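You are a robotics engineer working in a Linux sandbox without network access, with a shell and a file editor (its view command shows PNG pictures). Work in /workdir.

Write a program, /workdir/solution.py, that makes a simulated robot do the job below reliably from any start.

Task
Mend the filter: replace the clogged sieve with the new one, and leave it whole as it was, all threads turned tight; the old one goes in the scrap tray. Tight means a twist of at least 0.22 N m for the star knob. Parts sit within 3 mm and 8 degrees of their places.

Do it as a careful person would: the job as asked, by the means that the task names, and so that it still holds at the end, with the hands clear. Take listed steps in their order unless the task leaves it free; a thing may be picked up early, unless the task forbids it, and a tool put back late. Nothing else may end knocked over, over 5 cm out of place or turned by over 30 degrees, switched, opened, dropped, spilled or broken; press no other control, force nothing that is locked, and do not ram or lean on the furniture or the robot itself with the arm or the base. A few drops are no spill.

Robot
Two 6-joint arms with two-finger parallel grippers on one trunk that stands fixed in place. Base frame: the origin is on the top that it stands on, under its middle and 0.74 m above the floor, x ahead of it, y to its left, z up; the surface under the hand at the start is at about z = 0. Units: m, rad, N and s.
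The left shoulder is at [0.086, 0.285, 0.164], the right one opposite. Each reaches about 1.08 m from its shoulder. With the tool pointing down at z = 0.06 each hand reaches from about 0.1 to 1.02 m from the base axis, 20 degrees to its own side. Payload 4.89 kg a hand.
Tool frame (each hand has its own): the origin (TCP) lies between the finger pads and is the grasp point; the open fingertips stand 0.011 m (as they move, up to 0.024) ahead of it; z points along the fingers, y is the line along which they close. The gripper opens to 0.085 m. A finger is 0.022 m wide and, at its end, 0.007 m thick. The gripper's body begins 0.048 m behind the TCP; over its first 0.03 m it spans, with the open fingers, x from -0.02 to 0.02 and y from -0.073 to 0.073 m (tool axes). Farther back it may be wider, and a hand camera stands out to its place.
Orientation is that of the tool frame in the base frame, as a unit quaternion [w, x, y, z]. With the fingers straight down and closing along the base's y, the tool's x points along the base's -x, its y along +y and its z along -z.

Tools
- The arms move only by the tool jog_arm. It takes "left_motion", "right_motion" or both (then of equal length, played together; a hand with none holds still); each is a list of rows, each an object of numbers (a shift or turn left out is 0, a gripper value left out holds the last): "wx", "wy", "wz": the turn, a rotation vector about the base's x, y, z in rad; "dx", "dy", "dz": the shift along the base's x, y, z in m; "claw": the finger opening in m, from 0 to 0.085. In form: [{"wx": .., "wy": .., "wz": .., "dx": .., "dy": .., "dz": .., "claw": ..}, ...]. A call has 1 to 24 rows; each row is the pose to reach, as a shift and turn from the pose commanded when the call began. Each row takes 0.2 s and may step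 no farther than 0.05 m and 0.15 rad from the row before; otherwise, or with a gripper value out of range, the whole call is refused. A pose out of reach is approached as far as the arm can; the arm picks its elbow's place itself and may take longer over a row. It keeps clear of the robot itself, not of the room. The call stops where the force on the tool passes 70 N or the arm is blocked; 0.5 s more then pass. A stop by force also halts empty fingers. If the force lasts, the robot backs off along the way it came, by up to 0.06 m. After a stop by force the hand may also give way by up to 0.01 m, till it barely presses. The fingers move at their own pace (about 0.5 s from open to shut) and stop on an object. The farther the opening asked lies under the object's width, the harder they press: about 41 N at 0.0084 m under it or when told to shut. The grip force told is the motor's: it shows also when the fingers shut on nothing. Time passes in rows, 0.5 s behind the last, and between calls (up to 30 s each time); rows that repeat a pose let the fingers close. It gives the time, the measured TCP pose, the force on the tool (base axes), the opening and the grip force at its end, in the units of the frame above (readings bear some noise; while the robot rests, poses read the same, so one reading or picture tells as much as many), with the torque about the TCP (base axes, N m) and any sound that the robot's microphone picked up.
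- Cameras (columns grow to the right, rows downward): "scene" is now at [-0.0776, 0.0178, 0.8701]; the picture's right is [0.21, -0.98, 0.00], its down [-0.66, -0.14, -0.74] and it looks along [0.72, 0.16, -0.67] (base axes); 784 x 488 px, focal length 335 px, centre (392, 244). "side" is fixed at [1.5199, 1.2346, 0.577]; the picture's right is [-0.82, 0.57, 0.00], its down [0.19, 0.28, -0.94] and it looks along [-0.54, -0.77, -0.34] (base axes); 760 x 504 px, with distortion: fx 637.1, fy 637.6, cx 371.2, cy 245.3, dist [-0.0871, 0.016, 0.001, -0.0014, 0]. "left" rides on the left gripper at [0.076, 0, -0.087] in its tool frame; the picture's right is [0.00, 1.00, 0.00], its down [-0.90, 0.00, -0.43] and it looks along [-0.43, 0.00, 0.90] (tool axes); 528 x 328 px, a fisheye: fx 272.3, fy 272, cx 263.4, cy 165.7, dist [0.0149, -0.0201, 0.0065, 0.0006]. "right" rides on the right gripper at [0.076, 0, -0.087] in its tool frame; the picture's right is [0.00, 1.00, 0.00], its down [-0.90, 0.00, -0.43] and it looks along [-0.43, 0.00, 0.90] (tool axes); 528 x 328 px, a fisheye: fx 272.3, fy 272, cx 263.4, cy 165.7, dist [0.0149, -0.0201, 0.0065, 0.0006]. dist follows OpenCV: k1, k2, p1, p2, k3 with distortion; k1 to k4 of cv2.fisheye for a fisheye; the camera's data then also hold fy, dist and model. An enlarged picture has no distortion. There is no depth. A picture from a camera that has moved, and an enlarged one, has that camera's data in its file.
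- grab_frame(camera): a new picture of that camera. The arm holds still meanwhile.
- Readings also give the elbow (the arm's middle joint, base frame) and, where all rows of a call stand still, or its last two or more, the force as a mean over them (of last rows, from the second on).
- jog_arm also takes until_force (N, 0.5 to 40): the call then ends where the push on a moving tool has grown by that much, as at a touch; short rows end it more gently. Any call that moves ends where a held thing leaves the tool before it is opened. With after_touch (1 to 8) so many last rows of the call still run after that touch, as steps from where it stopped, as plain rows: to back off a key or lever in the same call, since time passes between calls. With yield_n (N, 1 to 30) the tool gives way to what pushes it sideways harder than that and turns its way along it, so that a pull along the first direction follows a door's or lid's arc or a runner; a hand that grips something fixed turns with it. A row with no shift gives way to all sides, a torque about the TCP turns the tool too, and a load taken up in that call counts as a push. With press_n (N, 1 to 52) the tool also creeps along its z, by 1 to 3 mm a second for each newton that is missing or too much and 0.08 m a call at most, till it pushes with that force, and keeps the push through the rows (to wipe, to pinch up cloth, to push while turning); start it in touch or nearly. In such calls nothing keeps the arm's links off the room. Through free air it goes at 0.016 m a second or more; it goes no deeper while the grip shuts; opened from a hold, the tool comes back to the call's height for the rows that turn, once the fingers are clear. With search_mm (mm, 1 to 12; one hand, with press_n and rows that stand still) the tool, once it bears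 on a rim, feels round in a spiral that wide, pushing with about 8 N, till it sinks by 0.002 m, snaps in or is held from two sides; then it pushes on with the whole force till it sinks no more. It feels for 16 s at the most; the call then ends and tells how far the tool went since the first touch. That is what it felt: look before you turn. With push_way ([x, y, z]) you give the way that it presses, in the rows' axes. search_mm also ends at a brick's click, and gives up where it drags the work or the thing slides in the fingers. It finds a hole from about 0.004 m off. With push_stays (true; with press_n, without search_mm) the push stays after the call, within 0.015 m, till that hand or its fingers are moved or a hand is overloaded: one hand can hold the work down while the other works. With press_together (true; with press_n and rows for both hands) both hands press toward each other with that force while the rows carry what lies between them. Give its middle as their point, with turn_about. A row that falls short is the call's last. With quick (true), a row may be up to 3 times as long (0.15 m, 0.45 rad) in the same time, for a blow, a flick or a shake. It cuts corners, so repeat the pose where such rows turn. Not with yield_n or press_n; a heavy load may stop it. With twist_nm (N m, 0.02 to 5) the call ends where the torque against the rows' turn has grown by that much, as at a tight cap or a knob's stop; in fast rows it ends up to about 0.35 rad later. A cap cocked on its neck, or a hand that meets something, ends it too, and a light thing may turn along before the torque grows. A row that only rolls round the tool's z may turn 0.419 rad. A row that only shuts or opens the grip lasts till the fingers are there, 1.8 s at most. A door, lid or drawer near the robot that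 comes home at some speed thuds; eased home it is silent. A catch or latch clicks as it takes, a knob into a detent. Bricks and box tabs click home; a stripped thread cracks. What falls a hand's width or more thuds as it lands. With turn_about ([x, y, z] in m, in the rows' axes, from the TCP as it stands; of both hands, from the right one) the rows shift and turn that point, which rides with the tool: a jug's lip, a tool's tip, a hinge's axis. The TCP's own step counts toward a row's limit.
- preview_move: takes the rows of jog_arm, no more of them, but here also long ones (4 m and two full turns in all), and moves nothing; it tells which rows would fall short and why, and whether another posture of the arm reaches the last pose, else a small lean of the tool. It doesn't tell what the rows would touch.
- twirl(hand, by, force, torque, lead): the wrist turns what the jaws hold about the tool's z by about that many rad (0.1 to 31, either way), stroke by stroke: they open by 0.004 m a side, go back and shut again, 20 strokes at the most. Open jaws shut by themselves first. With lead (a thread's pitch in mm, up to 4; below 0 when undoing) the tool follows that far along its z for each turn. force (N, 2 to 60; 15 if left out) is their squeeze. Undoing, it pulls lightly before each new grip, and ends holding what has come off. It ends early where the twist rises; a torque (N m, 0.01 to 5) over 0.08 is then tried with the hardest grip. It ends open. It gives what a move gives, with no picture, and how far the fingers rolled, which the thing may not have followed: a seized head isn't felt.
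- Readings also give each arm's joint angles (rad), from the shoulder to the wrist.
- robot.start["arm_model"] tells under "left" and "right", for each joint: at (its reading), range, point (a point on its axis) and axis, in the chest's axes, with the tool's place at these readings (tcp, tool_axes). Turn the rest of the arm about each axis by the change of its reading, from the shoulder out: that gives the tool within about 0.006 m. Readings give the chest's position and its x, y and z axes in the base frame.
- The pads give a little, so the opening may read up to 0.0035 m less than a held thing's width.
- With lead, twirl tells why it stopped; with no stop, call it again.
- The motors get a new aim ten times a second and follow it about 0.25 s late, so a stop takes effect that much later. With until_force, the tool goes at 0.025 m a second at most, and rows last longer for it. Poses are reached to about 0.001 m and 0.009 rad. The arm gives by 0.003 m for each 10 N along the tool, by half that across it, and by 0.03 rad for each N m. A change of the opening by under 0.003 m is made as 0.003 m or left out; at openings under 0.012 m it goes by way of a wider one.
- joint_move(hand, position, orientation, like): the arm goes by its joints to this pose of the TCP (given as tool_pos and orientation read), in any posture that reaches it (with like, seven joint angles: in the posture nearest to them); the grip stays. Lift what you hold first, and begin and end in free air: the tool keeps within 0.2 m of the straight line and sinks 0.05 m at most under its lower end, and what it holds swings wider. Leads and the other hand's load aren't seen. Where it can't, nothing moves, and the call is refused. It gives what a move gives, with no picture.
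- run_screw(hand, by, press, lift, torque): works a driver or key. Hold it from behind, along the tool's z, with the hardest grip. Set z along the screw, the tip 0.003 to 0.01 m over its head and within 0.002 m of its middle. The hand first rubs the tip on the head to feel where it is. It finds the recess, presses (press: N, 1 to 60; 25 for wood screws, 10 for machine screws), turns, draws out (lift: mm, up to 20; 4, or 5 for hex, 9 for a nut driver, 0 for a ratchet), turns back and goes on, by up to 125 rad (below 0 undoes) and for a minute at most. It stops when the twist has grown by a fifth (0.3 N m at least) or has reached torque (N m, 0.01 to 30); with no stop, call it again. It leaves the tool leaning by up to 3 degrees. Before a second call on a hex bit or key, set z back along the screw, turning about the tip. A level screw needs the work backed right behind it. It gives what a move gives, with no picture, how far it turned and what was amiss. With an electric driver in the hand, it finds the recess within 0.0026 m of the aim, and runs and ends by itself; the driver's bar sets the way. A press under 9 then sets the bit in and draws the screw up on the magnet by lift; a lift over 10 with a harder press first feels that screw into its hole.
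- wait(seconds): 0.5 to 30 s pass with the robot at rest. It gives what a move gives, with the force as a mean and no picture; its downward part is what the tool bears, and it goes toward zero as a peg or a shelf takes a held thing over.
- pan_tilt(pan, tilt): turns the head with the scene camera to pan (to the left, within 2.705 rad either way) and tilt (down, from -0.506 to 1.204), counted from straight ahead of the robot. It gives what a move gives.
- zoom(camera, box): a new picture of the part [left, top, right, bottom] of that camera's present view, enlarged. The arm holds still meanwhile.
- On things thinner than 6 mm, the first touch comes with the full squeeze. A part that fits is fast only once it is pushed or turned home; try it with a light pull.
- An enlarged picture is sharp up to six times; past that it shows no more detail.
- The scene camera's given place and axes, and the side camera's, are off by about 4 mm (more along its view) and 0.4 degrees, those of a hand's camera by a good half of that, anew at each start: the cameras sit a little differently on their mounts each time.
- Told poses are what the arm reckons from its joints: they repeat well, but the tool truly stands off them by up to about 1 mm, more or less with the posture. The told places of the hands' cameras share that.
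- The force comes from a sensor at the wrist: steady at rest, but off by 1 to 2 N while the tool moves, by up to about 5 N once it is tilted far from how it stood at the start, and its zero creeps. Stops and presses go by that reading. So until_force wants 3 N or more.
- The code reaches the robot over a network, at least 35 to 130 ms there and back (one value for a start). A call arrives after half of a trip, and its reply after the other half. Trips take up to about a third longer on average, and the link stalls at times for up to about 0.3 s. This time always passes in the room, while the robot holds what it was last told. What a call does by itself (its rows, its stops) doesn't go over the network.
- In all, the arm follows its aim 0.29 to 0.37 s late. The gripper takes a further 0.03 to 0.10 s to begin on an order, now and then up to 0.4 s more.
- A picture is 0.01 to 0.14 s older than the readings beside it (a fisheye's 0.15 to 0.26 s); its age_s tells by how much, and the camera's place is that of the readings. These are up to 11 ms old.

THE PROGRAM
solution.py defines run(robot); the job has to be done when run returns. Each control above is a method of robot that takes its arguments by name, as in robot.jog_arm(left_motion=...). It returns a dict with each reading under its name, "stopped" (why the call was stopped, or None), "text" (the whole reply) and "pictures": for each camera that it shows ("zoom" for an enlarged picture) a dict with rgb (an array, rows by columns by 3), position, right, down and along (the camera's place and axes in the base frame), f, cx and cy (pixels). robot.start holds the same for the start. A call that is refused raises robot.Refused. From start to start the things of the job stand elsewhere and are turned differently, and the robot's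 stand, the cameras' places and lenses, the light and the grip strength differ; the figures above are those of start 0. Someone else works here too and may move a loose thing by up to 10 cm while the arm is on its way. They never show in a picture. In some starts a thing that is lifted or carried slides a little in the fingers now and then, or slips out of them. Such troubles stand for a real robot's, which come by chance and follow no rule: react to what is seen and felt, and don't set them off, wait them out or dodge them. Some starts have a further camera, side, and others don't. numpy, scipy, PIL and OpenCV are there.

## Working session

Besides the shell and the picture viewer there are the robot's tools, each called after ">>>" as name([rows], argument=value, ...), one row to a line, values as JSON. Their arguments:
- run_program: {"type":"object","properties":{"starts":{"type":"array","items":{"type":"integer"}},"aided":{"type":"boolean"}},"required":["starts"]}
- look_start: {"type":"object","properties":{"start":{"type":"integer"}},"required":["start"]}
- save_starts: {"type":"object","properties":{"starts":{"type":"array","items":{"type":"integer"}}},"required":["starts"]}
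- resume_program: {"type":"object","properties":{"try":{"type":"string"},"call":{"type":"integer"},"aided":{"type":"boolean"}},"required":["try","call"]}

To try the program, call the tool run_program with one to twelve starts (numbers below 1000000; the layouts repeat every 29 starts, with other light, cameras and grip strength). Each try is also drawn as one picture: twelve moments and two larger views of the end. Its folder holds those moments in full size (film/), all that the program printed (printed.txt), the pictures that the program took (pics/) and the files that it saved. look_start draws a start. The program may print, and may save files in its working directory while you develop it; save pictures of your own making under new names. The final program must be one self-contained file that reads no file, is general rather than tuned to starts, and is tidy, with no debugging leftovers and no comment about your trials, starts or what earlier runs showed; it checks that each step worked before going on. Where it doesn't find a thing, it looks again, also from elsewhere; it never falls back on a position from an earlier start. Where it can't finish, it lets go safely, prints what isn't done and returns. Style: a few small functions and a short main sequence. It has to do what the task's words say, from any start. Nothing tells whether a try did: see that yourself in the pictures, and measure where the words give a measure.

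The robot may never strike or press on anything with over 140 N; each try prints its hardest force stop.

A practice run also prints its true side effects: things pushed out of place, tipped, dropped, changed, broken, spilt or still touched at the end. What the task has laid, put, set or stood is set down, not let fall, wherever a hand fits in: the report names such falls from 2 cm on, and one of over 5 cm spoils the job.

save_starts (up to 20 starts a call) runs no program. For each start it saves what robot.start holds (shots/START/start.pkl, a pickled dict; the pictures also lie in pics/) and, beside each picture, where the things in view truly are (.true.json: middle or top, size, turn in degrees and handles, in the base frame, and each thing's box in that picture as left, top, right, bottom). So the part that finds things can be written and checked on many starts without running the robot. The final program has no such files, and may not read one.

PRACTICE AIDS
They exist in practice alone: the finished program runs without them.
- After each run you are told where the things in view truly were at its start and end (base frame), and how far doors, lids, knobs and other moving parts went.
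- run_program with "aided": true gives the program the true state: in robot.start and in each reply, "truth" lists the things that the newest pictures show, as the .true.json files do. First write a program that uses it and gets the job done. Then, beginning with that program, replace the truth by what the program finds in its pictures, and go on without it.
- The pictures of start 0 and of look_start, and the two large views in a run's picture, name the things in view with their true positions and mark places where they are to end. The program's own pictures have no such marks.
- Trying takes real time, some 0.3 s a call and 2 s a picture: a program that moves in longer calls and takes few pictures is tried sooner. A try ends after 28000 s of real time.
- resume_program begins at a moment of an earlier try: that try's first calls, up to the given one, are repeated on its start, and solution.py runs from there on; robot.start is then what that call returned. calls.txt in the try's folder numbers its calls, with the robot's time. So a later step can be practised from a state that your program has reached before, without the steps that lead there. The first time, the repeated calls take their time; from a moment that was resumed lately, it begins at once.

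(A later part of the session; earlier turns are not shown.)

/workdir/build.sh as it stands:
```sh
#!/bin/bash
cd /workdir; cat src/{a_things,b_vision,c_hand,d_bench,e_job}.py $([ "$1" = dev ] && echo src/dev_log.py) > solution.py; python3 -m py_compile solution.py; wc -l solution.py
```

```bash
cd /workdir && cat src/e_job.py src/dev_log.py
```

```text
# ---------------------------------------------------------------- the bench

LOOKOUTS = np.array([[0.55, 0, 0.48, 0, 0], [0.65, 0.25, 0.48, 0, 0], [0.65, 0.52, 0.48, 0, 0]])
RIGHT_REST = np.array([0.45, -0.45, 0.45, 0, 0])
BENCH = grid(np.arange(0.5, 1.1, 0.005), np.arange(-0.25, 0.7, 0.005), [0], [0], [0])
LEAFLET_GUESS = np.array([0.67, 0.22, 0, 0, 0.524])
STUD_TOP = 0.134
OVER_STUD = 0.185


class Bench:
    """Keeps track of where things are, by looking with the hands' cameras."""

    def __init__(self, robot):
        self.robot, self.left, self.right = robot, Hand(robot, "left"), Hand(robot, "right")
        self.at = {}
        self.stack = [OLD_SIEVE, STRAINER, BAFFLE, LID, KNOB]
        self.overview, self.shift = [], np.array([0.02, 0.03, 0, 0.1, 0])

    def obstacles(self, *ignored):
        """The things that stand on the bench, with their poses."""
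        things = {thing: pose for thing, pose in self.at.items() if thing not in ignored}
        return {**things, BASE: things[FILTER]} if FILTER in things else things

    def gaps(self, feet, *ignored):
        """From each place on the bench to the nearest thing."""
        return np.min([distance(feet[:, :3] + [0, 0, 0.01], *item) for item in self.obstacles(*ignored).items()], 0)

    def travel(self, hand, goal):
        if np.abs(goal - hand.pose).max() > 0.01:
            for corner in route(hand, goal, self.obstacles()):
                hand.go(corner)

    def scan(self):
        """Takes pictures of the whole bench, from other places than the last time."""
        self.travel(self.right, RIGHT_REST)
        self.overview, self.shift = [], self.shift * -0.8
        for pose in LOOKOUTS:
            self.travel(self.left, pose + self.shift + [0, 0, 0, 0, self.left.lean * bool(self.left.load)])
            self.overview.append(self.left.view(zoom=False))

    def mark(self, thing):
        """What to look for to find a thing, and at which height: the filter is known by its top."""
        if thing is FILTER and LID in self.stack:
            return self.stack[-1], up(self.stack[-1].seat)
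        return thing, up(0)

    def spot(self, thing, rank=0):
        """Notes the likeliest place of a thing in the overview, or a less likely one."""
        mark, height = self.mark(thing)
        scores = likeness(self.overview, mark.rough, BENCH + height) * (self.gaps(BENCH, thing) > 0)
        for _ in range(rank):
            scores[apart(BENCH, BENCH[scores.argmax()]) < 0.05] = 0
        self.at[thing] = BENCH[scores.argmax()]

    def look(self, hand, thing):
        """Brings the camera over a thing and takes a picture, turned so that a held part can go on down the stud."""
        x, y = self.at[thing][:2]
        poses = grid([x], [y], [min(thing.height, 0.1)], YAWS, [hand.lean] if hand.load else LEANS)
        poses[:, :3] += axes(poses) @ [0.06, 0, 0.14]
        room = clearance(hand, poses, self.obstacles())
        if hand.load and thing is FILTER:
            seated = grips(hand.load, np.array([[x, y, hand.load.seat]]), YAWS, [hand.lean])
            room = np.minimum(room, headroom(hand, seated, self.obstacles(FILTER)))
        self.travel(hand, poses[handiest(hand, poses, room)])
        return hand.view()

    def find(self, hand, thing):
        """Looks where a thing is now, all over the bench if need be; gives its mark's pose and the picture."""
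        mark, height = self.mark(thing)
        for attempt in range(5):
            view, guess = self.look(hand, thing), self.at[thing]
            pose = locate(view, mark, guess + height)
            if pose is None:
                self.scan()
                self.spot(thing, attempt // 2)
                continue
            self.at[thing] = pose * [1, 1, 0, 1, 0]
            if apart(pose, guess) < 0.025:
                return pose, view
        raise Setback(f"the {thing.name} is not to be seen")

    def survey(self):
        """Lifts both hands clear and finds the leaflet, the tray, the new sieve and the filter."""
        self.at = {}
        for hand in (self.right, self.left):
            hand.claw(0)
            hand.rise(0.48, 0.04)
        self.scan()
        self.at[LEAFLET], score = match(self.overview, LEAFLET.rough, LEAFLET_GUESS, 0.22, 0, 0.5)
        require(score > 0.3, "the leaflet is not to be seen")
        for thing in (TRAY, NEW_SIEVE, FILTER):
            self.spot(thing)
        self.find(self.left, FILTER)

    def calibrate(self):
        """Corrects the left camera's place by looking at the star knob from two opposite sides."""
        hand, seen, frames = self.left, [], []
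        knob = self.at[FILTER] * [1, 1, 0, 0, 0] + up(KNOB.seat)
        for side in (1, -1):
            self.travel(hand, knob + [0, side * 0.06, 0.14, side * np.pi / 2, 0])
            seen.append(locate(hand.view(), KNOB, knob))
            frames.append(hand.frame)
        require(all(pose is not None for pose in seen) and apart(*seen) < 0.02, "the star knob is not to be seen")
        middle = np.array([*np.mean(seen, 0)[:2], KNOB.seat])
        hand.mount += np.mean([(middle - pose[:3]) @ frame for pose, frame in zip(seen, frames)], 0)


# ---------------------------------------------------------------- the job

PARKING = grid(np.arange(0.56, 1.01, 0.012), np.arange(-0.09, 0.58, 0.012), [0], [0], [0])
TRAY_FLOOR = 0.004
THREAD_TOP = 0.1275
PITCH_MM = 1.25
TIGHT = 0.30


class Job(Bench):
    """The steps that move the parts."""

    def best_grip(self, hand, part, foot, leans):
        """The hand's best pose on a part, and the room that it has there."""
        yaws = foot[3] + np.pi / 3 * np.arange(-3, 4) if part is KNOB else YAWS
        poses = grips(part, foot[None], yaws, leans)
        room = headroom(hand, poses, self.obstacles(FILTER if part in self.stack else part))
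        best = handiest(hand, poses, room)
        return poses[best], room[best]

    def grasp(self, hand, part, foot, leans):
        """Comes down on a part from above and shuts the fingers on it."""
        pose, room = self.best_grip(hand, part, foot, leans)
        require(room > (-0.012 if leans is LEANS else -0.002), f"there is no room to take the {part.name}")
        hand.claw(part.width + 0.015)
        self.travel(hand, pose + up(max(0.04, (OVER_STUD - pose[2]) * (part in self.stack))))
        require(hand.lower(pose) < 0.003, f"the hand met something above the {part.name}")
        hand.claw(0)
        require(hand.holds(part), f"the fingers missed the {part.name}")
        hand.lean = pose[4]

    def release(self, hand, z):
        hand.claw(hand.load.width + 0.012)
        hand.rise(z)

    def pick(self, hand, part, leans):
        """Takes a part from the bench."""
        self.find(hand, part)
        self.grasp(hand, part, self.at[part], leans)
        hand.load = part
        del self.at[part]
        hand.rise(hand.pose[2] + 0.05)

    def set_down(self, hand, feet, merit, things):
        """Stands the held part on the best of these places; a place found taken is avoided from then on."""
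        part, yaws = hand.load, YAWS[::2]
        poses = grips(part, feet, yaws, [hand.lean])
        best = handiest(hand, poses, headroom(hand, poses, things) + np.repeat(merit, len(yaws)))
        pose, foot = poses[best], np.array([*feet[best // len(yaws), :2], 0, poses[best, 3], 0])
        self.travel(hand, pose + up(0.05))
        if not 0.001 < hand.lower(pose - up(0.006), 0.016) < 0.02:
            self.at[Thing("obstacle", 0.01, 0.03)] = foot
            raise Setback(f"the {part.name} found no footing")
        self.at[part] = foot
        self.release(hand, pose[2] + 0.045)

    def parking(self, part, leans):
        """The bare places on the bench, and the room that the left hand has for the part at each."""
        feet = PARKING[bare(self.overview, PARKING, part.radius) & (self.gaps(PARKING) > part.radius + 0.008)]
        require(len(feet), f"there is no place for the {part.name}")
        room = headroom(self.left, grips(part, feet, YAWS[::2], leans), self.obstacles())
        return feet, np.minimum(room.reshape(len(feet), -1).max(1), self.gaps(feet) - part.radius)

    def park(self, hand):
        """Stands the held part near the filter, where the left hand can take it."""
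        feet, room = self.parking(hand.load, hand.load.leans)
        self.set_down(hand, feet, 2 * room - 0.02 * apart(feet, self.at[FILTER]), self.obstacles())

    def bring_near(self, part):
        """Moves a part that the left hand cannot take as it has to, with either hand and any lean."""
        if self.best_grip(self.left, part, self.at[part], part.leans)[1] > 0.003:
            return
        hand = max((self.left, self.right), key=lambda hand: self.best_grip(hand, part, self.at[part], LEANS)[1])
        if hand is self.right:
            self.travel(self.left, LOOKOUTS[-1])
        self.pick(hand, part, LEANS)
        self.park(hand)
        self.travel(self.right, RIGHT_REST)

    def twirl(self, turns, **options):
        """Turns the star knob on the stud, gripping it first unless it is held; tells why it stopped."""
        hand = self.left
        if not hand.load:
            self.grasp(hand, KNOB, self.find(hand, FILTER)[0], [0])
        hand.load = None
        hand.state = reply = self.robot.twirl(hand="left", by=2 * np.pi * turns, lead=PITCH_MM * np.sign(turns), **options)
        if not hand.holds(KNOB):
            hand.rise(OVER_STUD)
        return reply["stopped"] or ""

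    def take(self, part, leans):
        """Gets a part into the left hand, off the stud or from the bench."""
        hand = self.left
        if part not in self.stack:
            self.bring_near(part)
            self.pick(hand, part, leans)
            return
        if part is KNOB:
            require(any("come off" in self.twirl(-2) for _ in range(6)), "the star knob does not come off")
        else:
            self.find(hand, FILTER)
            self.grasp(hand, part, self.at[FILTER] + up(part.seat), leans)
        hand.load = part
        hand.rise(STUD_TOP + 0.03 + part.height + part.grip, 0.01)
        self.stack.remove(part)

    def held_foot(self, view):
        """Where the picture shows the foot of the part in the left hand."""
        hand, part = self.left, self.left.load
        guess = hand.pose * [1, 1, 1, 1, 0] - [*hand.frame[:, 2] * (part.grip + 0.004), 0, 0] - up(part.height)
        foot, score = match([view], part.held or part.fine, guess, 0.004, 0.008)
        require(score > 0.55, f"the {part.name} sits askew in the fingers")
        return foot

    def thread_on(self, seat):
        """Lowers the held part over the stud till its foot bears at the seat's height."""
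        hand, part = self.left, self.left.load
        _, view = self.find(hand, FILTER)
        pose = hand.pose + (self.at[FILTER] - self.held_foot(view)) * [1, 1, 1, 0, 0]
        self.travel(hand, pose + up(STUD_TOP + 0.025))
        self.stack.append(part)
        if hand.lower(pose + up(THREAD_TOP), 0.012) > 0.003:
            hand.jog([{}], press_n=5, search_mm=3, push_way=[0, 0, -1])
        for _ in range(4):
            miss = hand.lower(hand.at_height(pose[2] + seat - 0.005), 0.011) - 0.005
            if miss < 0.004:
                break
        require(abs(miss) < 0.004, f"the {part.name} did not go down on its seat")

    def set_aside(self, part):
        """Takes a part off the filter and stands it on the bench."""
        if part in self.stack:
            self.take(part, [max(part.leans, key=lambda lean: self.parking(part, [lean])[1].max() - 0.015 * abs(lean))])
            self.park(self.left)
        else:
            self.find(self.left, part)

    def scrap(self):
        """Stands the clogged sieve in the tray and looks whether it is there."""
        hand = self.left
        if OLD_SIEVE in self.stack or not self.in_tray():
            self.take(OLD_SIEVE, OLD_SIEVE.leans)
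            tray, _ = self.find(hand, TRAY)
            shifts = grid(np.linspace(-0.016, 0.016, 5), np.linspace(-0.014, 0.014, 5), [TRAY_FLOOR])
            feet = placed(shifts, self.at[TRAY][None])[0]
            self.set_down(hand, feet, -0.2 * apart(feet[:, :2], tray[:2]), self.obstacles(TRAY))
            require(self.in_tray(), "the clogged sieve is not in the tray")

    def in_tray(self):
        _, view = self.find(self.left, TRAY)
        return match([view], OLD_SIEVE.fine, self.at[TRAY] + up(TRAY_FLOOR), 0.03)[1] > 0.5

    def fit(self, part):
        """Puts a part on its seat in the filter."""
        self.take(part, part.leans)
        self.thread_on(part.seat)
        self.release(self.left, OVER_STUD)

    def screw_on(self):
        """Puts the star knob on and turns it till it is tight on the lid."""
        if KNOB not in self.stack:
            self.take(KNOB, KNOB.leans)
            self.thread_on(THREAD_TOP)
        require(any("torque" in self.twirl(2, torque=TIGHT) for _ in range(6)), "the star knob does not get tight")
        require(self.find(self.left, FILTER)[0][2] < KNOB.seat + 0.004, "the star knob is not down on the lid")

    def withdraw(self):
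        for hand, pose in ((self.right, RIGHT_REST), (self.left, LOOKOUTS[-1])):
            self.travel(hand, pose)

    def recover(self):
        """After a setback: lifts the hands clear and stands whatever they hold on the bench."""
        for hand in (self.right, self.left):
            part = hand.load
            if part and not hand.holds(part):
                hand.load = None
                if part not in self.stack:
                    self.at[part] = hand.pose * [1, 1, 0, 0, 0]
            if not hand.load and hand.read("grasp_force") > 5:
                hand.claw(min(hand.read("finger_gap") + 0.012, 0.085))
            hand.rise(0.23, 0.01)
            if hand.load:
                self.stack = [other for other in self.stack if other is not part]
                self.park(hand)
            self.travel(self.right, RIGHT_REST)
            if part in self.at:
                self.find(self.left, part)

    def persist(self, step, *parts):
        """Tries a step till it works; gives the last setback if it never does."""
        for attempt in range(6):
            try:
                if attempt:
                    self.recover()
                step(*parts)
                return None
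            except (Setback, self.robot.Refused) as setback:
                reason = str(setback)
                print(f"Setback: {reason}.")
        return reason

    def let_go(self):
        """Leaves nothing in the hands and both of them clear."""
        self.persist(self.recover)
        for hand in (self.right, self.left):
            if hand.load:
                hand.load = None
                hand.lower(hand.at_height(0.02))
                hand.claw(hand.read("finger_gap") + 0.012)
        self.persist(self.withdraw)


def run(robot):
    job = Job(robot)
    steps = [("find the things", job.survey), ("measure the filter", job.calibrate),
             ("bring the new sieve within reach", job.bring_near, NEW_SIEVE),
             *((f"take the {part.name} off", job.set_aside, part) for part in (KNOB, LID, BAFFLE, STRAINER)),
             ("put the clogged sieve in the scrap tray", job.scrap),
             *((f"put the {part.name} in", job.fit, part) for part in (NEW_SIEVE, STRAINER, BAFFLE, LID)),
             ("screw the star knob tight", job.screw_on), ("take the hands clear", job.withdraw)]
    for index, (_, *step) in enumerate(steps):
        reason = job.persist(*step)
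        if reason:
            job.let_go()
            print(f"Stopped, as {reason}. Not done: {'; '.join(name for name, *_ in steps[index:])}.")
            return
    print("The new sieve is in, the filter is shut tight and the clogged sieve is in the scrap tray.")

# ======== development only
import pickle, sys, traceback, time
np.set_printoptions(precision=4, suppress=True, linewidth=200)
class Proxy:
    def __init__(s, robot):
        s.r = robot; s.start = robot.start; s.Refused = robot.Refused; s.n = 0; s.truth = {}; s.recs = []; s.f = open('log.txt', 'w'); s.t = 0
        s.note(robot.start)
    def note(s, r):
        s.seen = {t['name']: t for t in r.get('truth', [])}
        s.truth.update(s.seen)
    def log(s, *a): print(s.n, '%.0f' % s.t, *a, file=s.f, flush=True)
    def __getattr__(s, name):
        def call(**k):
            r = getattr(s.r, name)(**k); s.n += 1; s.t = r.get('t', s.t)
            if r.get('pictures'): s.note(r)
            if name in ('jog_arm', 'twirl', 'wait'):
                h = 'right' if 'right_motion' in k else 'left'
                ex = {a: b for a, b in r.items() if a not in ('stopped', 'text', 't', 'pictures', 'truth', 'chest position', 'chest axes', 'head pan, tilt') and not a.startswith(('left_', 'right_', 'stopped in')) and 'allow' not in a}
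                rv = Rotation.from_matrix(Rotation.from_quat(np.roll(r[h + '_orientation'], -1)).as_matrix() @ DOWN).as_euler('ZYX')
                st = (r['stopped'] or '').replace('the force on the tool changed by as much as was asked', 'TOUCH').split('; the commanded')[0].replace('stopped in ', '')
                s.log('SEARCH' if 'search_mm' in k else name[:3], h[0], len(k.get(h + '_motion', [])), np.array(r[h + '_tool_pos']), rv.round(3), r[h + '_ft_force'], r[h + '_moment'][2], r[h + '_finger_gap'], st, ex or '')
            return r
        return call
def traced(cls, names):
    for name in names:
        def wrap(f, name):
            def g(s, *a, **k):
                P.log('>>', name, *[x.name for x in a if isinstance(x, Thing)])
                return f(s, *a, **k)
            return g
        setattr(cls, name, wrap(getattr(cls, name), name))
traced(Job, 'survey scan calibrate bring_near set_aside park take scrap fit screw_on pick grasp thread_on set_down recover let_go in_tray'.split())
_view, _locate, _match, _held, _run, _require, _lower = Hand.view, locate, match, Job.held_foot, run, require, Hand.lower
def view(s, *a, **k):
    v = _view(s, *a, **k); v.n = P.n
    P.recs.append(dict(kind='view', n=v.n, side=s.side, pose=s.pose, frame=s.frame, mount=s.mount.copy(), load=s.load and s.load.name, truth=dict(P.truth), seen=list(P.seen), gap=s.read('finger_gap')))
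    return v
Hand.view = view
SC = []
def match(*a):
    p, s = _match(*a); SC.append(round(float(s), 2)); return p, s
def true(th):
    t = P.seen.get(th.name)
    if t: return np.array([*t.get('top', t.get('centre'))[:2], 0 if th in (FILTER, TRAY) else t['centre'][2] - th.height / 2]), t.get('tilt')
def locate(v, th, guess):
    if SC: P.log('other scores', SC)
    SC.clear(); p = _locate(v, th, guess); T = true(th)
    P.recs.append(dict(kind='measure', n=v.n, thing=th.name, guess=guess, found=p, scores=list(SC)))
    P.log('LOC', th.name, p, SC, 'moved %.0f' % (1000 * apart(p, guess)) if p is not None else '', *(['err', ((p[:3] - T[0]) * 1000).round(1), 'tilt', T[1]] if T and p is not None else ['true', T] if T else []))
    SC.clear(); return p
def held(s, v):
    th = s.left.load; P.recs.append(dict(kind='held', n=v.n, thing=th.name)); p = _held(s, v); T = true(th); h = s.left
    P.log('HELD', th.name, (((p[:3] + [0, 0, th.height] - h.pose[:3]) @ h.frame + [0, 0, th.grip + .008 * abs(h.lean)]) * 1000).round(1), SC, *(['err', (((p[:3] - T[0]) @ axes(p)) * 1000).round(1), 'tilt', T[1]] if T else []))
    SC.clear(); return p
Job.held_foot = held
def lower(s, goal, gently=0.0):
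    r = _lower(s, goal, gently); P.log('low %.1f' % (r * 1000), gently); return r
Hand.lower = lower
_init = Setback.__init__
def init(s, m): P.log('SETBACK', m); _init(s, m)
Setback.__init__ = init
def run(robot):
    global P
    P = Proxy(robot)
    try: _run(P)
    except Exception as e:
        P.log(traceback.format_exc()); print('CRASH', P.n, repr(e))
    P.log('other scores', SC)
    pickle.dump(P.recs, open('recs.pkl', 'wb'))
```

```bash
cd /workdir && ./build.sh dev && ls && cat stats.py
```

```text
795 solution.py
__pycache__
build.sh
data.py
devlib.py
e1.py
geo.py
kin.py
maps.py
mock.py
mont.py
mounts.pkl
old
pics
runs
shots
solution.py
src
start0
stats.py
sub.py
summ.py
t1.py
t10.py
t11.py
t12.py
t13.py
t14.py
t2.py
t3.py
t4.py
t5.py
t6.py
t7.py
t8.py
t9.py
view
import sys,glob,re,collections,numpy as np
np.set_printoptions(precision=2,suppress=True,linewidth=200)
S=collections.defaultdict(list)
num=lambda s:[float(x) for x in re.findall(r'-?\d+\.?\d*(?:e-?\d+)?',s)]
for f in sorted(sum((glob.glob(f'runs/{p}_start*/log.txt') for p in sys.argv[1:]),[])):
    part=None;ctx='';side='l';cal=False;first=True;tag=f.split('/')[1]
    for l in open(f):
        w=l.split()
        if len(w)<3: continue
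        if w[2]=='jog': side=w[3]
        if w[2]=='>>':
            if w[3] in('take','fit','set_aside'): part=' '.join(w[4:])
            if w[3]=='bring_near': cal=True
            if w[3] in('grasp','set_down','thread_on'): ctx=w[3]
        m=re.search(r'LOC (\D+?) (\[.*?\]|None) \[(.*?)\](.*)',l)
        if m:
            if m[2]=='None': print(tag,l.strip()[:150]);continue
            e=re.search(r'err \[(.*?)\]',m[4]);sc=num(m[3])
            if cal: S['loc',m[1],side,num(m[2])[2]>.05].append([*(num(e[1]) if e else [0,0,0]),sc[-3],sc[-1]])
            if len(sc)>3 or num(m[4])[0]>25: print(tag,l.strip()[:150])
        m=re.search(r'HELD (\D+?) \[(.*?)\] \[(.*?)\](.*)',l)
        if m:
            e=re.search(r'err \[(.*?)\]',m[4]);S['held',m[1]].append([*num(m[2]),num(m[3])[-1],*(num(e[1]) if e else [0,0,0])])
        if w[2]=='low' and w[4]!='0.0': S['low',w[4],part if ctx=='thread_on' else ''].append([float(w[3])])
        if w[2]=='SEARCH': S['search',part].append(num(l.split("touch'")[1])[:3] if "touch'" in l else [0,0,0]); 
        if w[2]=='SEARCH' and (part!='star knob' or 'two sides' not in l): print(tag,part,l.strip()[:260])
        if w[2]=='other' and first: first=False;S['leaflet'].append([num(l.split('scores')[1])[-1]])
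        if 'sound' in l or 'heard' in l: print(tag,l.strip()[:260])
for k,v in sorted(S.items(),key=str): v=np.array(v)*(1000 if k[0]=='search' else 1);print(k,len(v),'min',v.min(0),'max',v.max(0),'mean',v.mean(0))
```

>>> run_program(starts=[109,112,106,107,97,88,93,101], aided=true)

```text
start 109: the program ran to its end; ended at 779 s after 272 calls; force stops 0; side effects: none; picture: runs/015_start109/film.png
truly, at the start (base frame, m): new sieve middle [0.814, 0.029, 0.026], turned -141.0 degrees; coarse strainer middle [0.86, 0.26, 0.075], turned 90.0 degrees; splash baffle middle [0.86, 0.26, 0.093], turned 90.0 degrees; filter lid middle [0.86, 0.26, 0.099], turned 90.0 degrees; star knob middle [0.86, 0.26, 0.131], turned 90.0 degrees; scrap tray top [0.855, 0.485, 0.004], turned 122.0 degrees; leaflet middle [0.627, 0.299, 0.133], turned 97.0 degrees; mask box middle [0.48, -0.24, 0.04], turned 94.0 degrees; scrap tray middle [0.855, 0.485, 0.014], turned 122.0 degrees
truly, at the end (base frame, m): new sieve middle [0.857, 0.26, 0.04], turned -140.0 degrees; coarse strainer middle [0.857, 0.26, 0.075], turned 70.0 degrees; splash baffle middle [0.857, 0.261, 0.093], turned 111.0 degrees; filter lid middle [0.858, 0.26, 0.099], turned 171.0 degrees; star knob middle [0.857, 0.26, 0.131], turned -109.0 degrees; clogged sieve middle [0.856, 0.485, 0.03], turned 91.0 degrees; scrap tray top [0.855, 0.485, 0.004], turned 122.0 degrees; pumice tub middle [0.286, -0.51, 0.05], turned -70.0 degrees
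The new sieve is in, the filter is shut tight and the clogged sieve is in the scrap tray.

start 112: the program ran to its end; ended at 872 s after 290 calls; force stops 0; side effects: none; picture: runs/015_start112/film.png
truly, at the start (base frame, m): new sieve middle [0.904, -0.006, 0.026], turned 53.0 degrees; splash baffle middle [0.86, 0.21, 0.093], turned 90.0 degrees; filter lid middle [0.86, 0.21, 0.099], turned 90.0 degrees; star knob middle [0.86, 0.21, 0.131], turned 90.0 degrees; scrap tray top [0.873, 0.496, 0.004], turned 93.0 degrees; mask box middle [0.48, -0.29, 0.04], turned 94.0 degrees; leaflet middle [0.627, 0.27, 0.133], turned 73.0 degrees
truly, at the end (base frame, m): new sieve middle [0.858, 0.211, 0.04], turned 54.0 degrees; coarse strainer middle [0.857, 0.21, 0.075], turned 50.0 degrees; splash baffle middle [0.858, 0.211, 0.093], turned 92.0 degrees; filter lid middle [0.857, 0.211, 0.099], turned 72.0 degrees; star knob middle [0.857, 0.21, 0.131], turned -30.0 degrees; clogged sieve middle [0.874, 0.496, 0.03], turned 130.0 degrees; scrap tray top [0.873, 0.496, 0.004], turned 93.0 degrees; mask box middle [0.48, -0.29, 0.04], turned 94.0 degrees; pumice tub middle [0.286, -0.56, 0.05], turned -70.0 degrees
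The new sieve is in, the filter is shut tight and the clogged sieve is in the scrap tray.

start 106: the program ran to its end; ended at 876 s after 311 calls; force stops 0; side effects: none; picture: runs/015_start106/film.png
truly, at the start (base frame, m): new sieve middle [0.876, -0.102, 0.026], turned -100.0 degrees; coarse strainer middle [0.86, 0.21, 0.075], turned 90.0 degrees; splash baffle middle [0.86, 0.21, 0.093], turned 90.0 degrees; filter lid middle [0.86, 0.21, 0.099], turned 90.0 degrees; star knob middle [0.86, 0.21, 0.131], turned 90.0 degrees; scrap tray top [0.902, 0.51, 0.004], turned 93.0 degrees; leaflet middle [0.605, 0.336, 0.133], turned 91.0 degrees; mask box middle [0.48, -0.29, 0.04], turned 94.0 degrees
truly, at the end (base frame, m): new sieve middle [0.857, 0.209, 0.04], turned -101.0 degrees; coarse strainer middle [0.857, 0.209, 0.075], turned 27.0 degrees; splash baffle middle [0.857, 0.209, 0.093], turned 104.0 degrees; filter lid middle [0.856, 0.209, 0.099], turned 88.0 degrees; star knob middle [0.856, 0.21, 0.131], turned -60.0 degrees; clogged sieve middle [0.904, 0.511, 0.03], turned 90.0 degrees; scrap tray top [0.902, 0.51, 0.004], turned 93.0 degrees; mask box middle [0.48, -0.29, 0.04], turned 94.0 degrees; leaflet middle [0.605, 0.336, 0.133], turned 91.0 degrees; pumice tub middle [0.286, -0.56, 0.05], turned -70.0 degrees
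Setback: the filter lid did not go down on its seat.
The new sieve is in, the filter is shut tight and the clogged sieve is in the scrap tray.

start 107: the program ran to its end; ended at 891 s after 324 calls; force stops 0; side effects: none; picture: runs/015_start107/film.png
truly, at the start (base frame, m): new sieve middle [0.919, 0.007, 0.026], turned -54.0 degrees; coarse strainer middle [0.86, 0.21, 0.075], turned 90.0 degrees; splash baffle middle [0.86, 0.21, 0.093], turned 90.0 degrees; filter lid middle [0.86, 0.21, 0.099], turned 90.0 degrees; star knob middle [0.86, 0.21, 0.131], turned 90.0 degrees; scrap tray top [0.938, 0.45, 0.004], turned 100.0 degrees; leaflet middle [0.654, 0.242, 0.133], turned 97.0 degrees; mask box middle [0.48, -0.29, 0.04], turned 94.0 degrees
truly, at the end (base frame, m): new sieve middle [0.857, 0.21, 0.04], turned -154.0 degrees; coarse strainer middle [0.858, 0.211, 0.075], turned 152.0 degrees; splash baffle middle [0.857, 0.211, 0.093], turned 62.0 degrees; filter lid middle [0.858, 0.211, 0.099], turned 70.0 degrees; star knob middle [0.857, 0.21, 0.131], turned -9.0 degrees; clogged sieve middle [0.94, 0.45, 0.03], turned 90.0 degrees; scrap tray top [0.938, 0.45, 0.004], turned 100.0 degrees; mask box middle [0.48, -0.29, 0.04], turned 94.0 degrees; pumice tub middle [0.286, -0.56, 0.05], turned -70.0 degrees
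Setback: the fingers missed the coarse strainer.
Setback: the splash baffle did not go down on its seat.
The new sieve is in, the filter is shut tight and the clogged sieve is in the scrap tray.

start 97: the program ran to its end; ended at 842 s after 292 calls; force stops 0; side effects: none; picture: runs/015_start97/film.png
truly, at the start (base frame, m): new sieve middle [0.928, 0.035, 0.026], turned 178.0 degrees; coarse strainer middle [0.86, 0.21, 0.075], turned 90.0 degrees; splash baffle middle [0.86, 0.21, 0.093], turned 90.0 degrees; filter lid middle [0.86, 0.21, 0.099], turned 90.0 degrees; star knob middle [0.86, 0.21, 0.131], turned 90.0 degrees; scrap tray top [0.956, 0.417, 0.004], turned 122.0 degrees; leaflet middle [0.631, 0.308, 0.133], turned 79.0 degrees; mask box middle [0.48, -0.29, 0.04], turned 94.0 degrees
truly, at the end (base frame, m): new sieve middle [0.857, 0.21, 0.04], turned 179.0 degrees; coarse strainer middle [0.857, 0.21, 0.075], turned 92.0 degrees; splash baffle middle [0.857, 0.21, 0.093], turned 90.0 degrees; filter lid middle [0.857, 0.21, 0.099], turned 72.0 degrees; star knob middle [0.857, 0.21, 0.131], turned -10.0 degrees; clogged sieve middle [0.949, 0.432, 0.03], turned 106.0 degrees; scrap tray top [0.956, 0.417, 0.004], turned 122.0 degrees; mask box middle [0.48, -0.29, 0.04], turned 94.0 degrees; pumice tub middle [0.286, -0.56, 0.05], turned -70.0 degrees
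Setback: the part slipped out of the fingers.
The new sieve is in, the filter is shut tight and the clogged sieve is in the scrap tray.

start 88: the program ran to its end; ended at 789 s after 282 calls; force stops 0; side effects: none; picture: runs/015_start88/film.png
truly, at the start (base frame, m): new sieve middle [1.003, 0.014, 0.026], turned 44.0 degrees; coarse strainer middle [0.86, 0.21, 0.075], turned 90.0 degrees; splash baffle middle [0.86, 0.21, 0.093], turned 90.0 degrees; filter lid middle [0.86, 0.21, 0.099], turned 90.0 degrees; star knob middle [0.86, 0.21, 0.131], turned 90.0 degrees; scrap tray top [0.946, 0.415, 0.004], turned 71.0 degrees; leaflet middle [0.564, 0.295, 0.133], turned 74.0 degrees; mask box middle [0.48, -0.29, 0.04], turned 94.0 degrees
truly, at the end (base frame, m): new sieve middle [0.857, 0.211, 0.04], turned 64.0 degrees; coarse strainer middle [0.858, 0.211, 0.075], turned 90.0 degrees; splash baffle middle [0.857, 0.21, 0.093], turned 90.0 degrees; filter lid middle [0.858, 0.211, 0.099], turned 70.0 degrees; star knob middle [0.857, 0.211, 0.131], turned -49.0 degrees; clogged sieve middle [0.947, 0.415, 0.03], turned 92.0 degrees; scrap tray top [0.946, 0.415, 0.004], turned 71.0 degrees; mask box middle [0.48, -0.29, 0.04], turned 94.0 degrees; pumice tub middle [0.286, -0.56, 0.05], turned -70.0 degrees
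The new sieve is in, the filter is shut tight and the clogged sieve is in the scrap tray.

start 93: the program ran to its end; ended at 411 s after 131 calls; force stops 0; side effects: wj sieve old is still touched; picture: runs/015_start93/film.png
truly, at the start (base frame, m): new sieve middle [0.766, 0.055, 0.026], turned -74.0 degrees; coarse strainer middle [0.86, 0.21, 0.075], turned 90.0 degrees; splash baffle middle [0.86, 0.21, 0.093], turned 90.0 degrees; filter lid middle [0.86, 0.21, 0.099], turned 90.0 degrees; star knob middle [0.86, 0.21, 0.131], turned 90.0 degrees; scrap tray top [0.823, 0.418, 0.004], turned 100.0 degrees; mask box middle [0.48, -0.29, 0.04], turned 94.0 degrees; leaflet middle [0.583, 0.169, 0.133], turned 94.0 degrees
truly, at the end (base frame, m): new sieve middle [0.766, 0.055, 0.026], turned -74.0 degrees; coarse strainer middle [0.932, 0.51, 0.009], turned 70.0 degrees; splash baffle middle [0.739, 0.295, 0.009], turned -70.0 degrees; filter lid middle [0.789, -0.054, 0.021], turned 68.0 degrees; star knob middle [0.944, 0.366, 0.011], turned -20.0 degrees; clogged sieve middle [0.575, 0.045, 0.418], turned -157.0 degrees; scrap tray top [0.823, 0.418, 0.004], turned 100.0 degrees; leaflet middle [0.583, 0.169, 0.133], turned 94.0 degrees; mask box middle [0.48, -0.29, 0.04], turned 94.0 degrees; pumice tub middle [0.286, -0.56, 0.05], turned -70.0 degrees
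Setback: the left arm fell short.
CRASH 131 AxisError(1, 1, None)

start 101: the program ran to its end; ended at 597 s after 238 calls; force stops 0; side effects: none; picture: runs/015_start101/film.png
truly, at the start (base frame, m): new sieve middle [0.839, 0.074, 0.026], turned 112.0 degrees; coarse strainer middle [0.86, 0.21, 0.075], turned 90.0 degrees; splash baffle middle [0.86, 0.21, 0.093], turned 90.0 degrees; filter lid middle [0.86, 0.21, 0.099], turned 90.0 degrees; star knob middle [0.86, 0.21, 0.131], turned 90.0 degrees; scrap tray top [0.872, 0.49, 0.004], turned 115.0 degrees; mask box middle [0.48, -0.29, 0.04], turned 94.0 degrees; leaflet middle [0.516, 0.118, 0.133], turned 92.0 degrees; scrap tray middle [0.872, 0.49, 0.014], turned 115.0 degrees
truly, at the end (base frame, m): new sieve middle [0.859, 0.21, 0.04], turned 111.0 degrees; coarse strainer middle [1.002, 0.302, 0.009], turned 91.0 degrees; splash baffle middle [0.728, 0.113, 0.009], turned 90.0 degrees; filter lid middle [0.717, 0.294, 0.021], turned 90.0 degrees; star knob middle [0.8, 0.353, 0.011], turned 80.0 degrees; clogged sieve middle [0.872, 0.49, 0.03], turned 90.0 degrees; scrap tray top [0.872, 0.49, 0.004], turned 115.0 degrees; mask box middle [0.48, -0.29, 0.04], turned 94.0 degrees; pumice tub middle [0.286, -0.56, 0.05], turned -70.0 degrees
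Setback: the coarse strainer did not go down on its seat.
Setback: the fingers missed the coarse strainer.
Setback: the hand met something above the coarse strainer.
Setback: the hand met something above the coarse strainer.
Setback: the hand met something above the coarse strainer.
Setback: the hand met something above the coarse strainer.
Stopped, as the hand met something above the coarse strainer. Not done: put the coarse strainer in; put the splash baffle in; put the filter lid in; screw the star knob tight; take the hands clear.
```

```bash
cd /workdir && python3 stats.py 015 | cut -c1-260; echo; tail -40 runs/015_start93/log.txt | cut -c1-260
```

```text
015_start101 192 493 LOC coarse strainer [ 1.0013  0.3025  0.0033 -1.3963  0.    ] [0.04, 0.12, 0.18, 0.98, 0.69, 0.7] moved 96 err [-0.7  0.5  3.3] tilt 0
015_start107 188 524 LOC coarse strainer [0.6118 0.5442 0.0002 2.0944 0.    ] [0.12, 0.3, 0.34, 0.97, 0.74, 0.74] moved 82 err [0.8 0.2 0.2] tilt 0
015_start107 star knob 290 692 SEARCH l 1 [0.8593 0.2105 0.1569] [ 1.063  0.003 -0.001] [6.8, 0.5, 5.2] -0.03 0.036  {'the left tool went since the first touch': [-0.0001, 0.0001, -0.0001]}
015_start93 129 405 LOC scrap tray None [0.36, 0.76, 0.76, 0.36, 0.76, 0.76]  true (array([0.823, 0.418, 0.   ]), 0)
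015_start97 splash baffle 207 563 SEARCH l 1 [0.8595 0.2101 0.1137] [1.742 0.002 0.006] [-0.6, 0.2, 1.5] 0.01 0.0179 row 1 (left hand): it sank and bears again, or is held from two sides {'the left tool went since the first touch': [-0.0001, 0.0, -0.0269]}
leaflet 8 min [0.53] max [0.66] mean [0.61]
('held', 'coarse strainer') 7 min [-0.6  -0.5   0.9   0.68 -0.7  -0.8   0.1 ] max [1.9  0.6  1.5  0.74 1.3  0.9  1.7 ] mean [ 0.01 -0.04  1.1   0.71  0.3   0.04  1.27]
('held', 'filter lid') 7 min [-0.8  -0.5  -0.5   0.58 -0.6  -1.    0.3 ] max [0.9  0.3  2.1  0.68 1.1  0.6  1.5 ] mean [ 0.13 -0.07  0.94  0.64  0.34 -0.07  0.99]
('held', 'new sieve') 7 min [-0.3  -0.6  -2.1   0.73 -0.1  -0.9   0.8 ] max [3.   0.3  2.1  0.76 1.7  0.4  1.8 ] mean [ 0.6  -0.16  0.64  0.74  0.57 -0.16  1.01]
('held', 'splash baffle') 7 min [-0.6  -0.2  -6.1   0.68 -0.6  -0.5   0.4 ] max [0.7  0.3  0.9  0.74 0.8  0.3  1.6 ] mean [-0.09 -0.01 -1.19  0.71  0.29 -0.2   0.93]
('held', 'star knob') 6 min [-0.9  -0.2  -4.    0.72 -0.4  -0.2  -0.7 ] max [1.2  0.4  0.2  0.78 0.5  0.8  0.2 ] mean [ 0.08  0.12 -0.78  0.75  0.05  0.18 -0.27]
('loc', 'coarse strainer', 'l', False) 16 min [-0.7  -0.5  -1.6   0.9   0.68] max [1.3  0.7  3.3  0.99 0.74] mean [0.09 0.17 0.42 0.96 0.71]
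('loc', 'filter lid', 'l', False) 10 min [-1.1  -0.7  -0.9   0.68  0.66] max [1.3  0.5  1.6  0.98 0.69] mean [ 0.47 -0.01  0.48  0.92  0.67]
('loc', 'filter lid', 'l', True) 14 min [-0.4  -0.9  -0.9   0.84  0.66] max [0.9  0.6  1.6  0.99 0.71] mean [0.22 0.04 0.48 0.94 0.68]
('loc', 'new sieve', 'l', False) 7 min [ 0.   -1.4   0.    0.81  0.82] max [0.8  0.5  1.9  0.91 0.85] mean [ 0.37 -0.13  0.97  0.88  0.84]
('loc', 'new sieve', 'r', False) 5 min [-3.6  -3.8  -3.    0.67  0.84] max [3.9  2.8  0.5  0.88 0.85] mean [ 0.2   0.22 -1.7   0.78  0.85]
('loc', 'scrap tray', 'l', False) 14 min [-0.7  -0.7  -3.7   0.47  0.74] max [2.5  1.2  3.7  0.76 0.92] mean [0.92 0.25 1.09 0.63 0.83]
('loc', 'splash baffle', 'l', False) 8 min [-0.5  -0.7  -1.1   0.8   0.65] max [1.4  0.9  0.4  0.93 0.69] mean [ 0.66  0.33 -0.21  0.89  0.67]
('loc', 'star knob', 'l', False) 6 min [-0.4  -0.3  -0.7   0.97  0.73] max [1.   0.7  1.3  0.99 0.77] mean [0.22 0.22 0.67 0.98 0.75]
('loc', 'star knob', 'l', True) 55 min [-0.7  -0.7  -1.3   0.95  0.83] max [1.   1.3  0.6  1.   0.88] mean [ 0.17  0.17 -0.27  0.98  0.85]
('loc', 'suction filter', 'l', False) 52 min [-0.7  -0.8  -0.9   0.73  0.75] max [1.   1.1  0.7  0.92 0.88] mean [ 0.08  0.14 -0.02  0.86  0.82]
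('low', '0.011', 'coarse strainer') 11 min [5.3] max [50.2] mean [13.53]
('low', '0.011', 'filter lid') 10 min [5.2] max [10.3] mean [7.86]
('low', '0.011', 'new sieve') 8 min [6.] max [84.4] mean [16.16]
('low', '0.011', 'splash baffle') 11 min [5.6] max [32.8] mean [10.55]
('low', '0.011', 'star knob') 6 min [4.4] max [5.4] mean [4.9]
('low', '0.012', 'coarse strainer') 7 min [-0.4] max [0.2] mean [-0.21]
('low', '0.012', 'filter lid') 7 min [-0.2] max [0.6] mean [0.17]
('low', '0.012', 'new sieve') 7 min [-0.3] max [0.4] mean [0.11]
('low', '0.012', 'splash baffle') 7 min [-0.2] max [5.] mean [0.7]
('low', '0.012', 'star knob') 6 min [-0.5] max [5.3] mean [3.87]
('low', '0.016', '') 47 min [5.] max [16.1] mean [6.7]
('search', 'splash baffle') 1 min [ -0.1   0.  -26.9] max [ -0.1   0.  -26.9] mean [ -0.1   0.  -26.9]
('search', 'star knob') 5 min [-1.1 -0.4 -5. ] max [0.  0.1 0. ] mean [-0.36 -0.06 -1.98]

    try: _run(P)
         ~~~~^^^
  File "solution.py", line 720, in run
    reason = job.persist(*step)
  File "solution.py", line 692, in persist
    self.recover()
    ~~~~~~~~~~~~^^
  File "solution.py", line 755, in g
    return f(s, *a, **k)
  File "solution.py", line 682, in recover
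    self.park(hand)
    ~~~~~~~~~^^^^^^
  File "solution.py", line 755, in g
    return f(s, *a, **k)
  File "solution.py", line 564, in park
    feet, room = self.parking(hand.load, hand.load.leans)
                 ~~~~~~~~~~~~^^^^^^^^^^^^^^^^^^^^^^^^^^^^
  File "solution.py", line 557, in parking
    feet = PARKING[bare(self.overview, PARKING, part.radius) & (self.gaps(PARKING) > part.radius + 0.008)]
                   ~~~~^^^^^^^^^^^^^^^^^^^^^^^^^^^^^^^^^^^^^
  File "solution.py", line 204, in bare
    steps = colours - np.nanmedian(colours, axis=(1, 2), keepdims=True)
                      ~~~~~~~~~~~~^^^^^^^^^^^^^^^^^^^^^^^^^^^^^^^^^^^^^
    return np.nanmean(a, axis, out=out, keepdims=keepdims)
           ~~~~~~~~~~^^^^^^^^^^^^^^^^^^^^^^^^^^^^^^^^^^^^^
    cnt = np.sum(~mask, axis=axis, dtype=np.intp, keepdims=keepdims,
                 where=where)
    return _wrapreduction(
        a, np.add, 'sum', axis, dtype, out,
        keepdims=keepdims, initial=initial, where=where
    )
    return ufunc.reduce(obj, axis, dtype, out, **passkwargs)
           ~~~~~~~~~~~~^^^^^^^^^^^^^^^^^^^^^^^^^^^^^^^^^^^^^
numpy.exceptions.AxisError: axis 1 is out of bounds for array of dimension 1

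131 411 other scores []
```

```bash
cd /workdir && grep -n "SETBACK" runs/015_start*/log.txt | cut -c1-200; echo; awk '/>> fit coarse/{f=1} f' runs/015_start101/log.txt | cut -c1-230 | head -90
```

```text
runs/015_start101/log.txt:235:169 457 SETBACK the coarse strainer did not go down on its seat
runs/015_start101/log.txt:264:187 485 SETBACK the fingers missed the coarse strainer
runs/015_start101/log.txt:287:202 512 SETBACK the hand met something above the coarse strainer
runs/015_start101/log.txt:306:213 537 SETBACK the hand met something above the coarse strainer
runs/015_start101/log.txt:325:224 561 SETBACK the hand met something above the coarse strainer
runs/015_start101/log.txt:344:235 586 SETBACK the hand met something above the coarse strainer
runs/015_start106/log.txt:327:232 588 SETBACK the filter lid did not go down on its seat
runs/015_start107/log.txt:250:183 515 SETBACK the fingers missed the coarse strainer
runs/015_start107/log.txt:323:231 587 SETBACK the splash baffle did not go down on its seat
runs/015_start93/log.txt:172:130 410 SETBACK the left arm fell short
runs/015_start97/log.txt:307:218 578 SETBACK the part slipped out of the fingers

146 423 >> fit coarse strainer
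146 423 >> take coarse strainer
146 423 >> bring_near coarse strainer
146 423 >> pick coarse strainer
147 426 jog l 8 [0.8236 0.2477 0.2135] [-2.538  0.236 -0.002] [1.0, 0.7, 0.0] 0.0 0.03  
148 427 jog l 2 [0.8564 0.2827 0.1851] [-2.615  0.117  0.003] [0.6, -0.3, 0.4] 0.02 0.03  
149 429 jog l 8 [0.8976 0.3189 0.1573] [-1.748  0.     0.   ] [0.0, -0.8, -0.5] 0.04 0.03  
150 430 jog l 1 [0.8976 0.3188 0.1574] [-1.751  0.003 -0.   ] [-0.1, -1.1, -0.5] 0.04 0.03  
151 430 LOC coarse strainer [0.9084 0.3774 0.0014 1.3963 0.    ] [0.97, 0.7, 0.7] moved 1 err [-0.6  0.4  1.4] tilt 0
151 430 >> grasp coarse strainer
152 431 jog l 1 [0.8976 0.3189 0.1573] [-1.751  0.003 -0.   ] [-0.2, -0.5, -0.3] 0.04 0.0332  
153 433 jog l 4 [0.9078 0.3778 0.0686] [-1.391 -0.003 -0.   ] [-0.1, -0.4, 0.0] 0.01 0.0332  
154 435 jog l 8 [0.9088 0.3775 0.0301] [-1.402  0.     0.   ] [0.0, -0.7, -0.2] 0.01 0.0332  
154 435 low 1.1 0.0
155 436 jog l 1 [0.9088 0.3775 0.0302] [-1.402  0.     0.   ] [0.3, -0.6, 0.3] 0.04 0.0181  
156 437 jog l 3 [0.9085 0.3773 0.0792] [-1.402  0.     0.   ] [0.0, 0.6, -1.0] 0.01 0.0181  
156 437 >> thread_on
157 439 jog l 4 [0.9021 0.3041 0.181 ] [-1.426  0.005 -0.004] [0.2, -0.5, -0.9] 0.0 0.0181  
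158 441 jog l 3 [0.9106 0.2691 0.202 ] [-1.145 -0.001  0.006] [0.1, 0.1, -1.0] 0.02 0.0181  
159 443 jog l 6 [0.8481 0.1498 0.2397] [-1.748  0.001 -0.007] [0.2, -0.3, -0.9] -0.01 0.0181  
160 444 jog l 1 [0.8483 0.1501 0.2398] [-1.745 -0.002 -0.007] [-0.3, 0.1, -0.8] -0.01 0.0181  
161 444 LOC suction filter [ 0.8589  0.2103  0.0005 -0.5187  0.    ] [0.88, 0.82, 0.82] moved 1 err [-0.1  0.3  0.5] tilt 0
161 444 HELD coarse strainer [-0.5 -0.5  0.9] [0.68] err [-0.7 -0.3  1.7] tilt 0
162 445 jog l 3 [0.8593 0.2097 0.1869] [-1.745  0.002  0.007] [0.0, -0.3, -0.5] 0.03 0.0181  
163 447 jog l 4 [0.8596 0.21   0.1679] [-1.745 -0.002 -0.001] [0.0, 0.3, -0.4] 0.04 0.0181  
164 449 jog l 9 [0.8597 0.2098 0.1557] [-1.745 -0.002 -0.001] [-0.2, 0.3, -0.6] 0.03 0.0181  
164 449 low 0.1 0.012
165 452 jog l 12 [0.8593 0.2099 0.1108] [-1.745 -0.003  0.   ] [0.0, 0.5, -0.7] 0.01 0.0181 row 12 (left hand): TOUCH 
165 452 low 21.7 0.011
166 453 jog l 3 [0.8596 0.2103 0.1055] [-1.745 -0.003  0.   ] [-0.5, -0.1, -0.6] 0.03 0.0181 row 3 (left hand): TOUCH 
166 453 low 16.4 0.011
167 455 jog l 2 [0.8594 0.21   0.1016] [-1.745 -0.003  0.   ] [-0.4, 0.8, -0.3] 0.03 0.0181 row 2 (left hand): TOUCH 
167 455 low 12.5 0.011
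168 456 jog l 1 [0.8594 0.2102 0.1002] [-1.745 -0.    -0.003] [-2.0, 1.9, 0.5] 0.02 0.0181  
169 457 jog l 8 [0.8593 0.21   0.0996] [-1.745 -0.002 -0.001] [-0.7, 0.6, -0.5] 0.02 0.0181 row 3 (left hand): TOUCH 
169 457 low 10.5 0.011
169 457 SETBACK the coarse strainer did not go down on its seat
169 457 >> recover
170 458 jog r 1 [ 0.4497 -0.4498  0.4493] [0. 0. 0.] [-0.8, 0.7, 0.2] 0.01 0.012  
171 462 jog l 14 [0.8595 0.2094 0.2301] [-1.745 -0.005  0.009] [0.1, 0.3, -0.7] 0.03 0.0181  
171 462 >> park
171 462 >> set_down
172 465 jog l 2 [0.8357 0.2776 0.2525] [-1.619 -0.002 -0.004] [0.4, -0.9, -1.1] 0.02 0.0181  
173 466 jog l 2 [0.867  0.305  0.2278] [-1.568  0.001  0.001] [0.1, -0.8, -0.8] 0.03 0.0181  
174 468 jog l 5 [0.9199 0.3539 0.0792] [-1.394 -0.003 -0.   ] [0.2, -0.5, -0.3] 0.04 0.0181  
175 470 jog l 9 [0.9201 0.3539 0.0393] [-1.394 -0.003  0.003] [0.5, -0.1, -0.5] 0.03 0.0181  
176 473 jog l 11 [0.9202 0.3537 0.0298] [-1.394 -0.003  0.003] [0.2, -0.2, 0.3] 0.04 0.0181 row 9 (left hand): TOUCH 
176 473 low 6.8 0.016
177 474 jog l 1 [0.9202 0.3537 0.0297] [-1.394 -0.003  0.003] [-0.1, -0.6, -0.1] 0.05 0.03  
178 475 jog l 3 [0.92   0.3538 0.0743] [-1.394 -0.004 -0.007] [0.3, -0.3, -1.1] 0.04 0.03  
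179 477 jog l 4 [0.9103 0.2954 0.1578] [-1.749  0.006  0.005] [-0.1, 0.2, -1.0] 0.04 0.03  
180 478 jog l 1 [0.9103 0.2954 0.1575] [-1.748  0.003  0.003] [-0.4, 0.5, -1.0] 0.04 0.03  
181 478 LOC coarse strainer [ 0.9204  0.3537  0.0009 -1.3963  0.    ] [0.98, 0.7, 0.7] moved 1 err [0.4 0.7 0.9] tilt 0
181 478 >> fit coarse strainer
181 478 >> take coarse strainer
181 478 >> bring_near coarse strainer
181 478 >> pick coarse strainer
182 479 jog l 1 [0.9103 0.2954 0.1575] [-1.748  0.003  0.003] [-0.1, 0.1, -0.8] 0.03 0.03  
183 479 LOC coarse strainer [ 0.9204  0.3537  0.0007 -1.3963  0.    ] [0.98, 0.7, 0.7] moved 0 err [0.4 0.7 0.7] tilt 0
183 479 >> grasp coarse strainer
184 480 jog l 1 [0.9103 0.2954 0.1575] [-1.748  0.003  0.003] [-0.2, 0.1, -0.8] 0.04 0.0328  
185 481 jog l 3 [0.9201 0.3536 0.0693] [-1.749 -0.    -0.003] [0.0, -0.5, -0.2] 0.02 0.0328  
186 484 jog l 9 [0.9203 0.3534 0.0289] [-1.748  0.003 -0.003] [0.1, -0.6, -0.1] 0.05 0.0328  
186 484 low -0.1 0.0
187 485 jog l 1 [0.9203 0.3534 0.0288] [-1.739  0.003 -0.003] [0.0, -0.4, -0.1] 0.04 0.0  
187 485 SETBACK the fingers missed the coarse strainer
187 485 >> recover
188 486 jog l 1 [0.9203 0.3534 0.0287] [-1.739  0.003 -0.003] [0.1, -0.6, 0.0] 0.04 0.012  
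189 491 jog l 21 [0.9202 0.3533 0.2301] [-1.739  0.003  0.005] [1.1, -0.2, -0.4] 0.02 0.012  
189 491 >> fit coarse strainer
189 491 >> take coarse strainer
189 491 >> bring_near coarse strainer
189 491 >> pick coarse strainer
190 492 jog l 3 [0.9099 0.2946 0.1583] [-1.748 -0.002 -0.004] [-0.2, -0.3, -0.1] 0.04 0.012  
191 493 jog l 1 [0.9101 0.2948 0.1581] [-1.748 -0.006 -0.002] [-0.2, 0.3, -0.2] 0.03 0.012  
192 493 LOC coarse strainer [ 1.0013  0.3025  0.0033 -1.3963  0.    ] [0.04, 0.12, 0.18, 0.98, 0.69, 0.7] moved 96 err [-0.7  0.5  3.3] tilt 0
193 495 jog l 2 [0.903  0.2907 0.1576] [-1.793 -0.134  0.003] [0.2, -0.6, -0.8] 0.03 0.012  
194 496 jog l 6 [0.9407 0.294  0.1806] [-1.207 -0.269 -0.005] [-0.9, -0.3, -1.2] 0.06 0.012  
195 498 jog l 5 [1.0018 0.3021 0.1702] [-0.701 -0.402  0.003] [0.8, 0.5, 0.3] -0.01 0.012  
196 499 jog l 1 [1.0016 0.302  0.1701] [-0.701 -0.401  0.005] [0.3, 0.6, 0.6] -0.01 0.012  
197 499 LOC coarse strainer [ 1.002   0.3024 -0.0012 -1.3963  0.    ] [0.97, 0.7, 0.71] moved 1 err [-0.   0.4 -1.2] tilt 0
197 499 >> grasp coarse strainer
198 500 jog l 1 [1.0016 0.302  0.1701] [-0.701 -0.401  0.005] [0.3, 0.6, 0.7] -0.01 0.0328  
199 504 jog l 12 [0.9325 0.3307 0.158 ] [ 0.526 -0.152 -0.004] [1.1, -0.2, -0.3] 0.04 0.0328  
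200 506 jog l 8 [0.9189 0.3318 0.1197] [1.252 0.103 0.005] [0.2, -0.1, -0.2] 0.04 0.0328  
201 510 jog l 15 [0.9974 0.305  0.071 ] [ 2.797  0.345 -0.001] [0.5, 0.0, 0.3] 0.05 0.0328  
202 512 jog l 9 [0.9984 0.3035 0.0354] [ 2.785  0.353 -0.004] [0.7, 0.8, 0.8] 0.0 0.0328  {'the left upper arm leant on something, up to 35 N': '', 'hardest press of base, trunk or arm so far': '35 N'}
202 512 low 4.4 0.0
202 512 SETBACK the hand met something above the coarse strainer
202 512 >> recover
```

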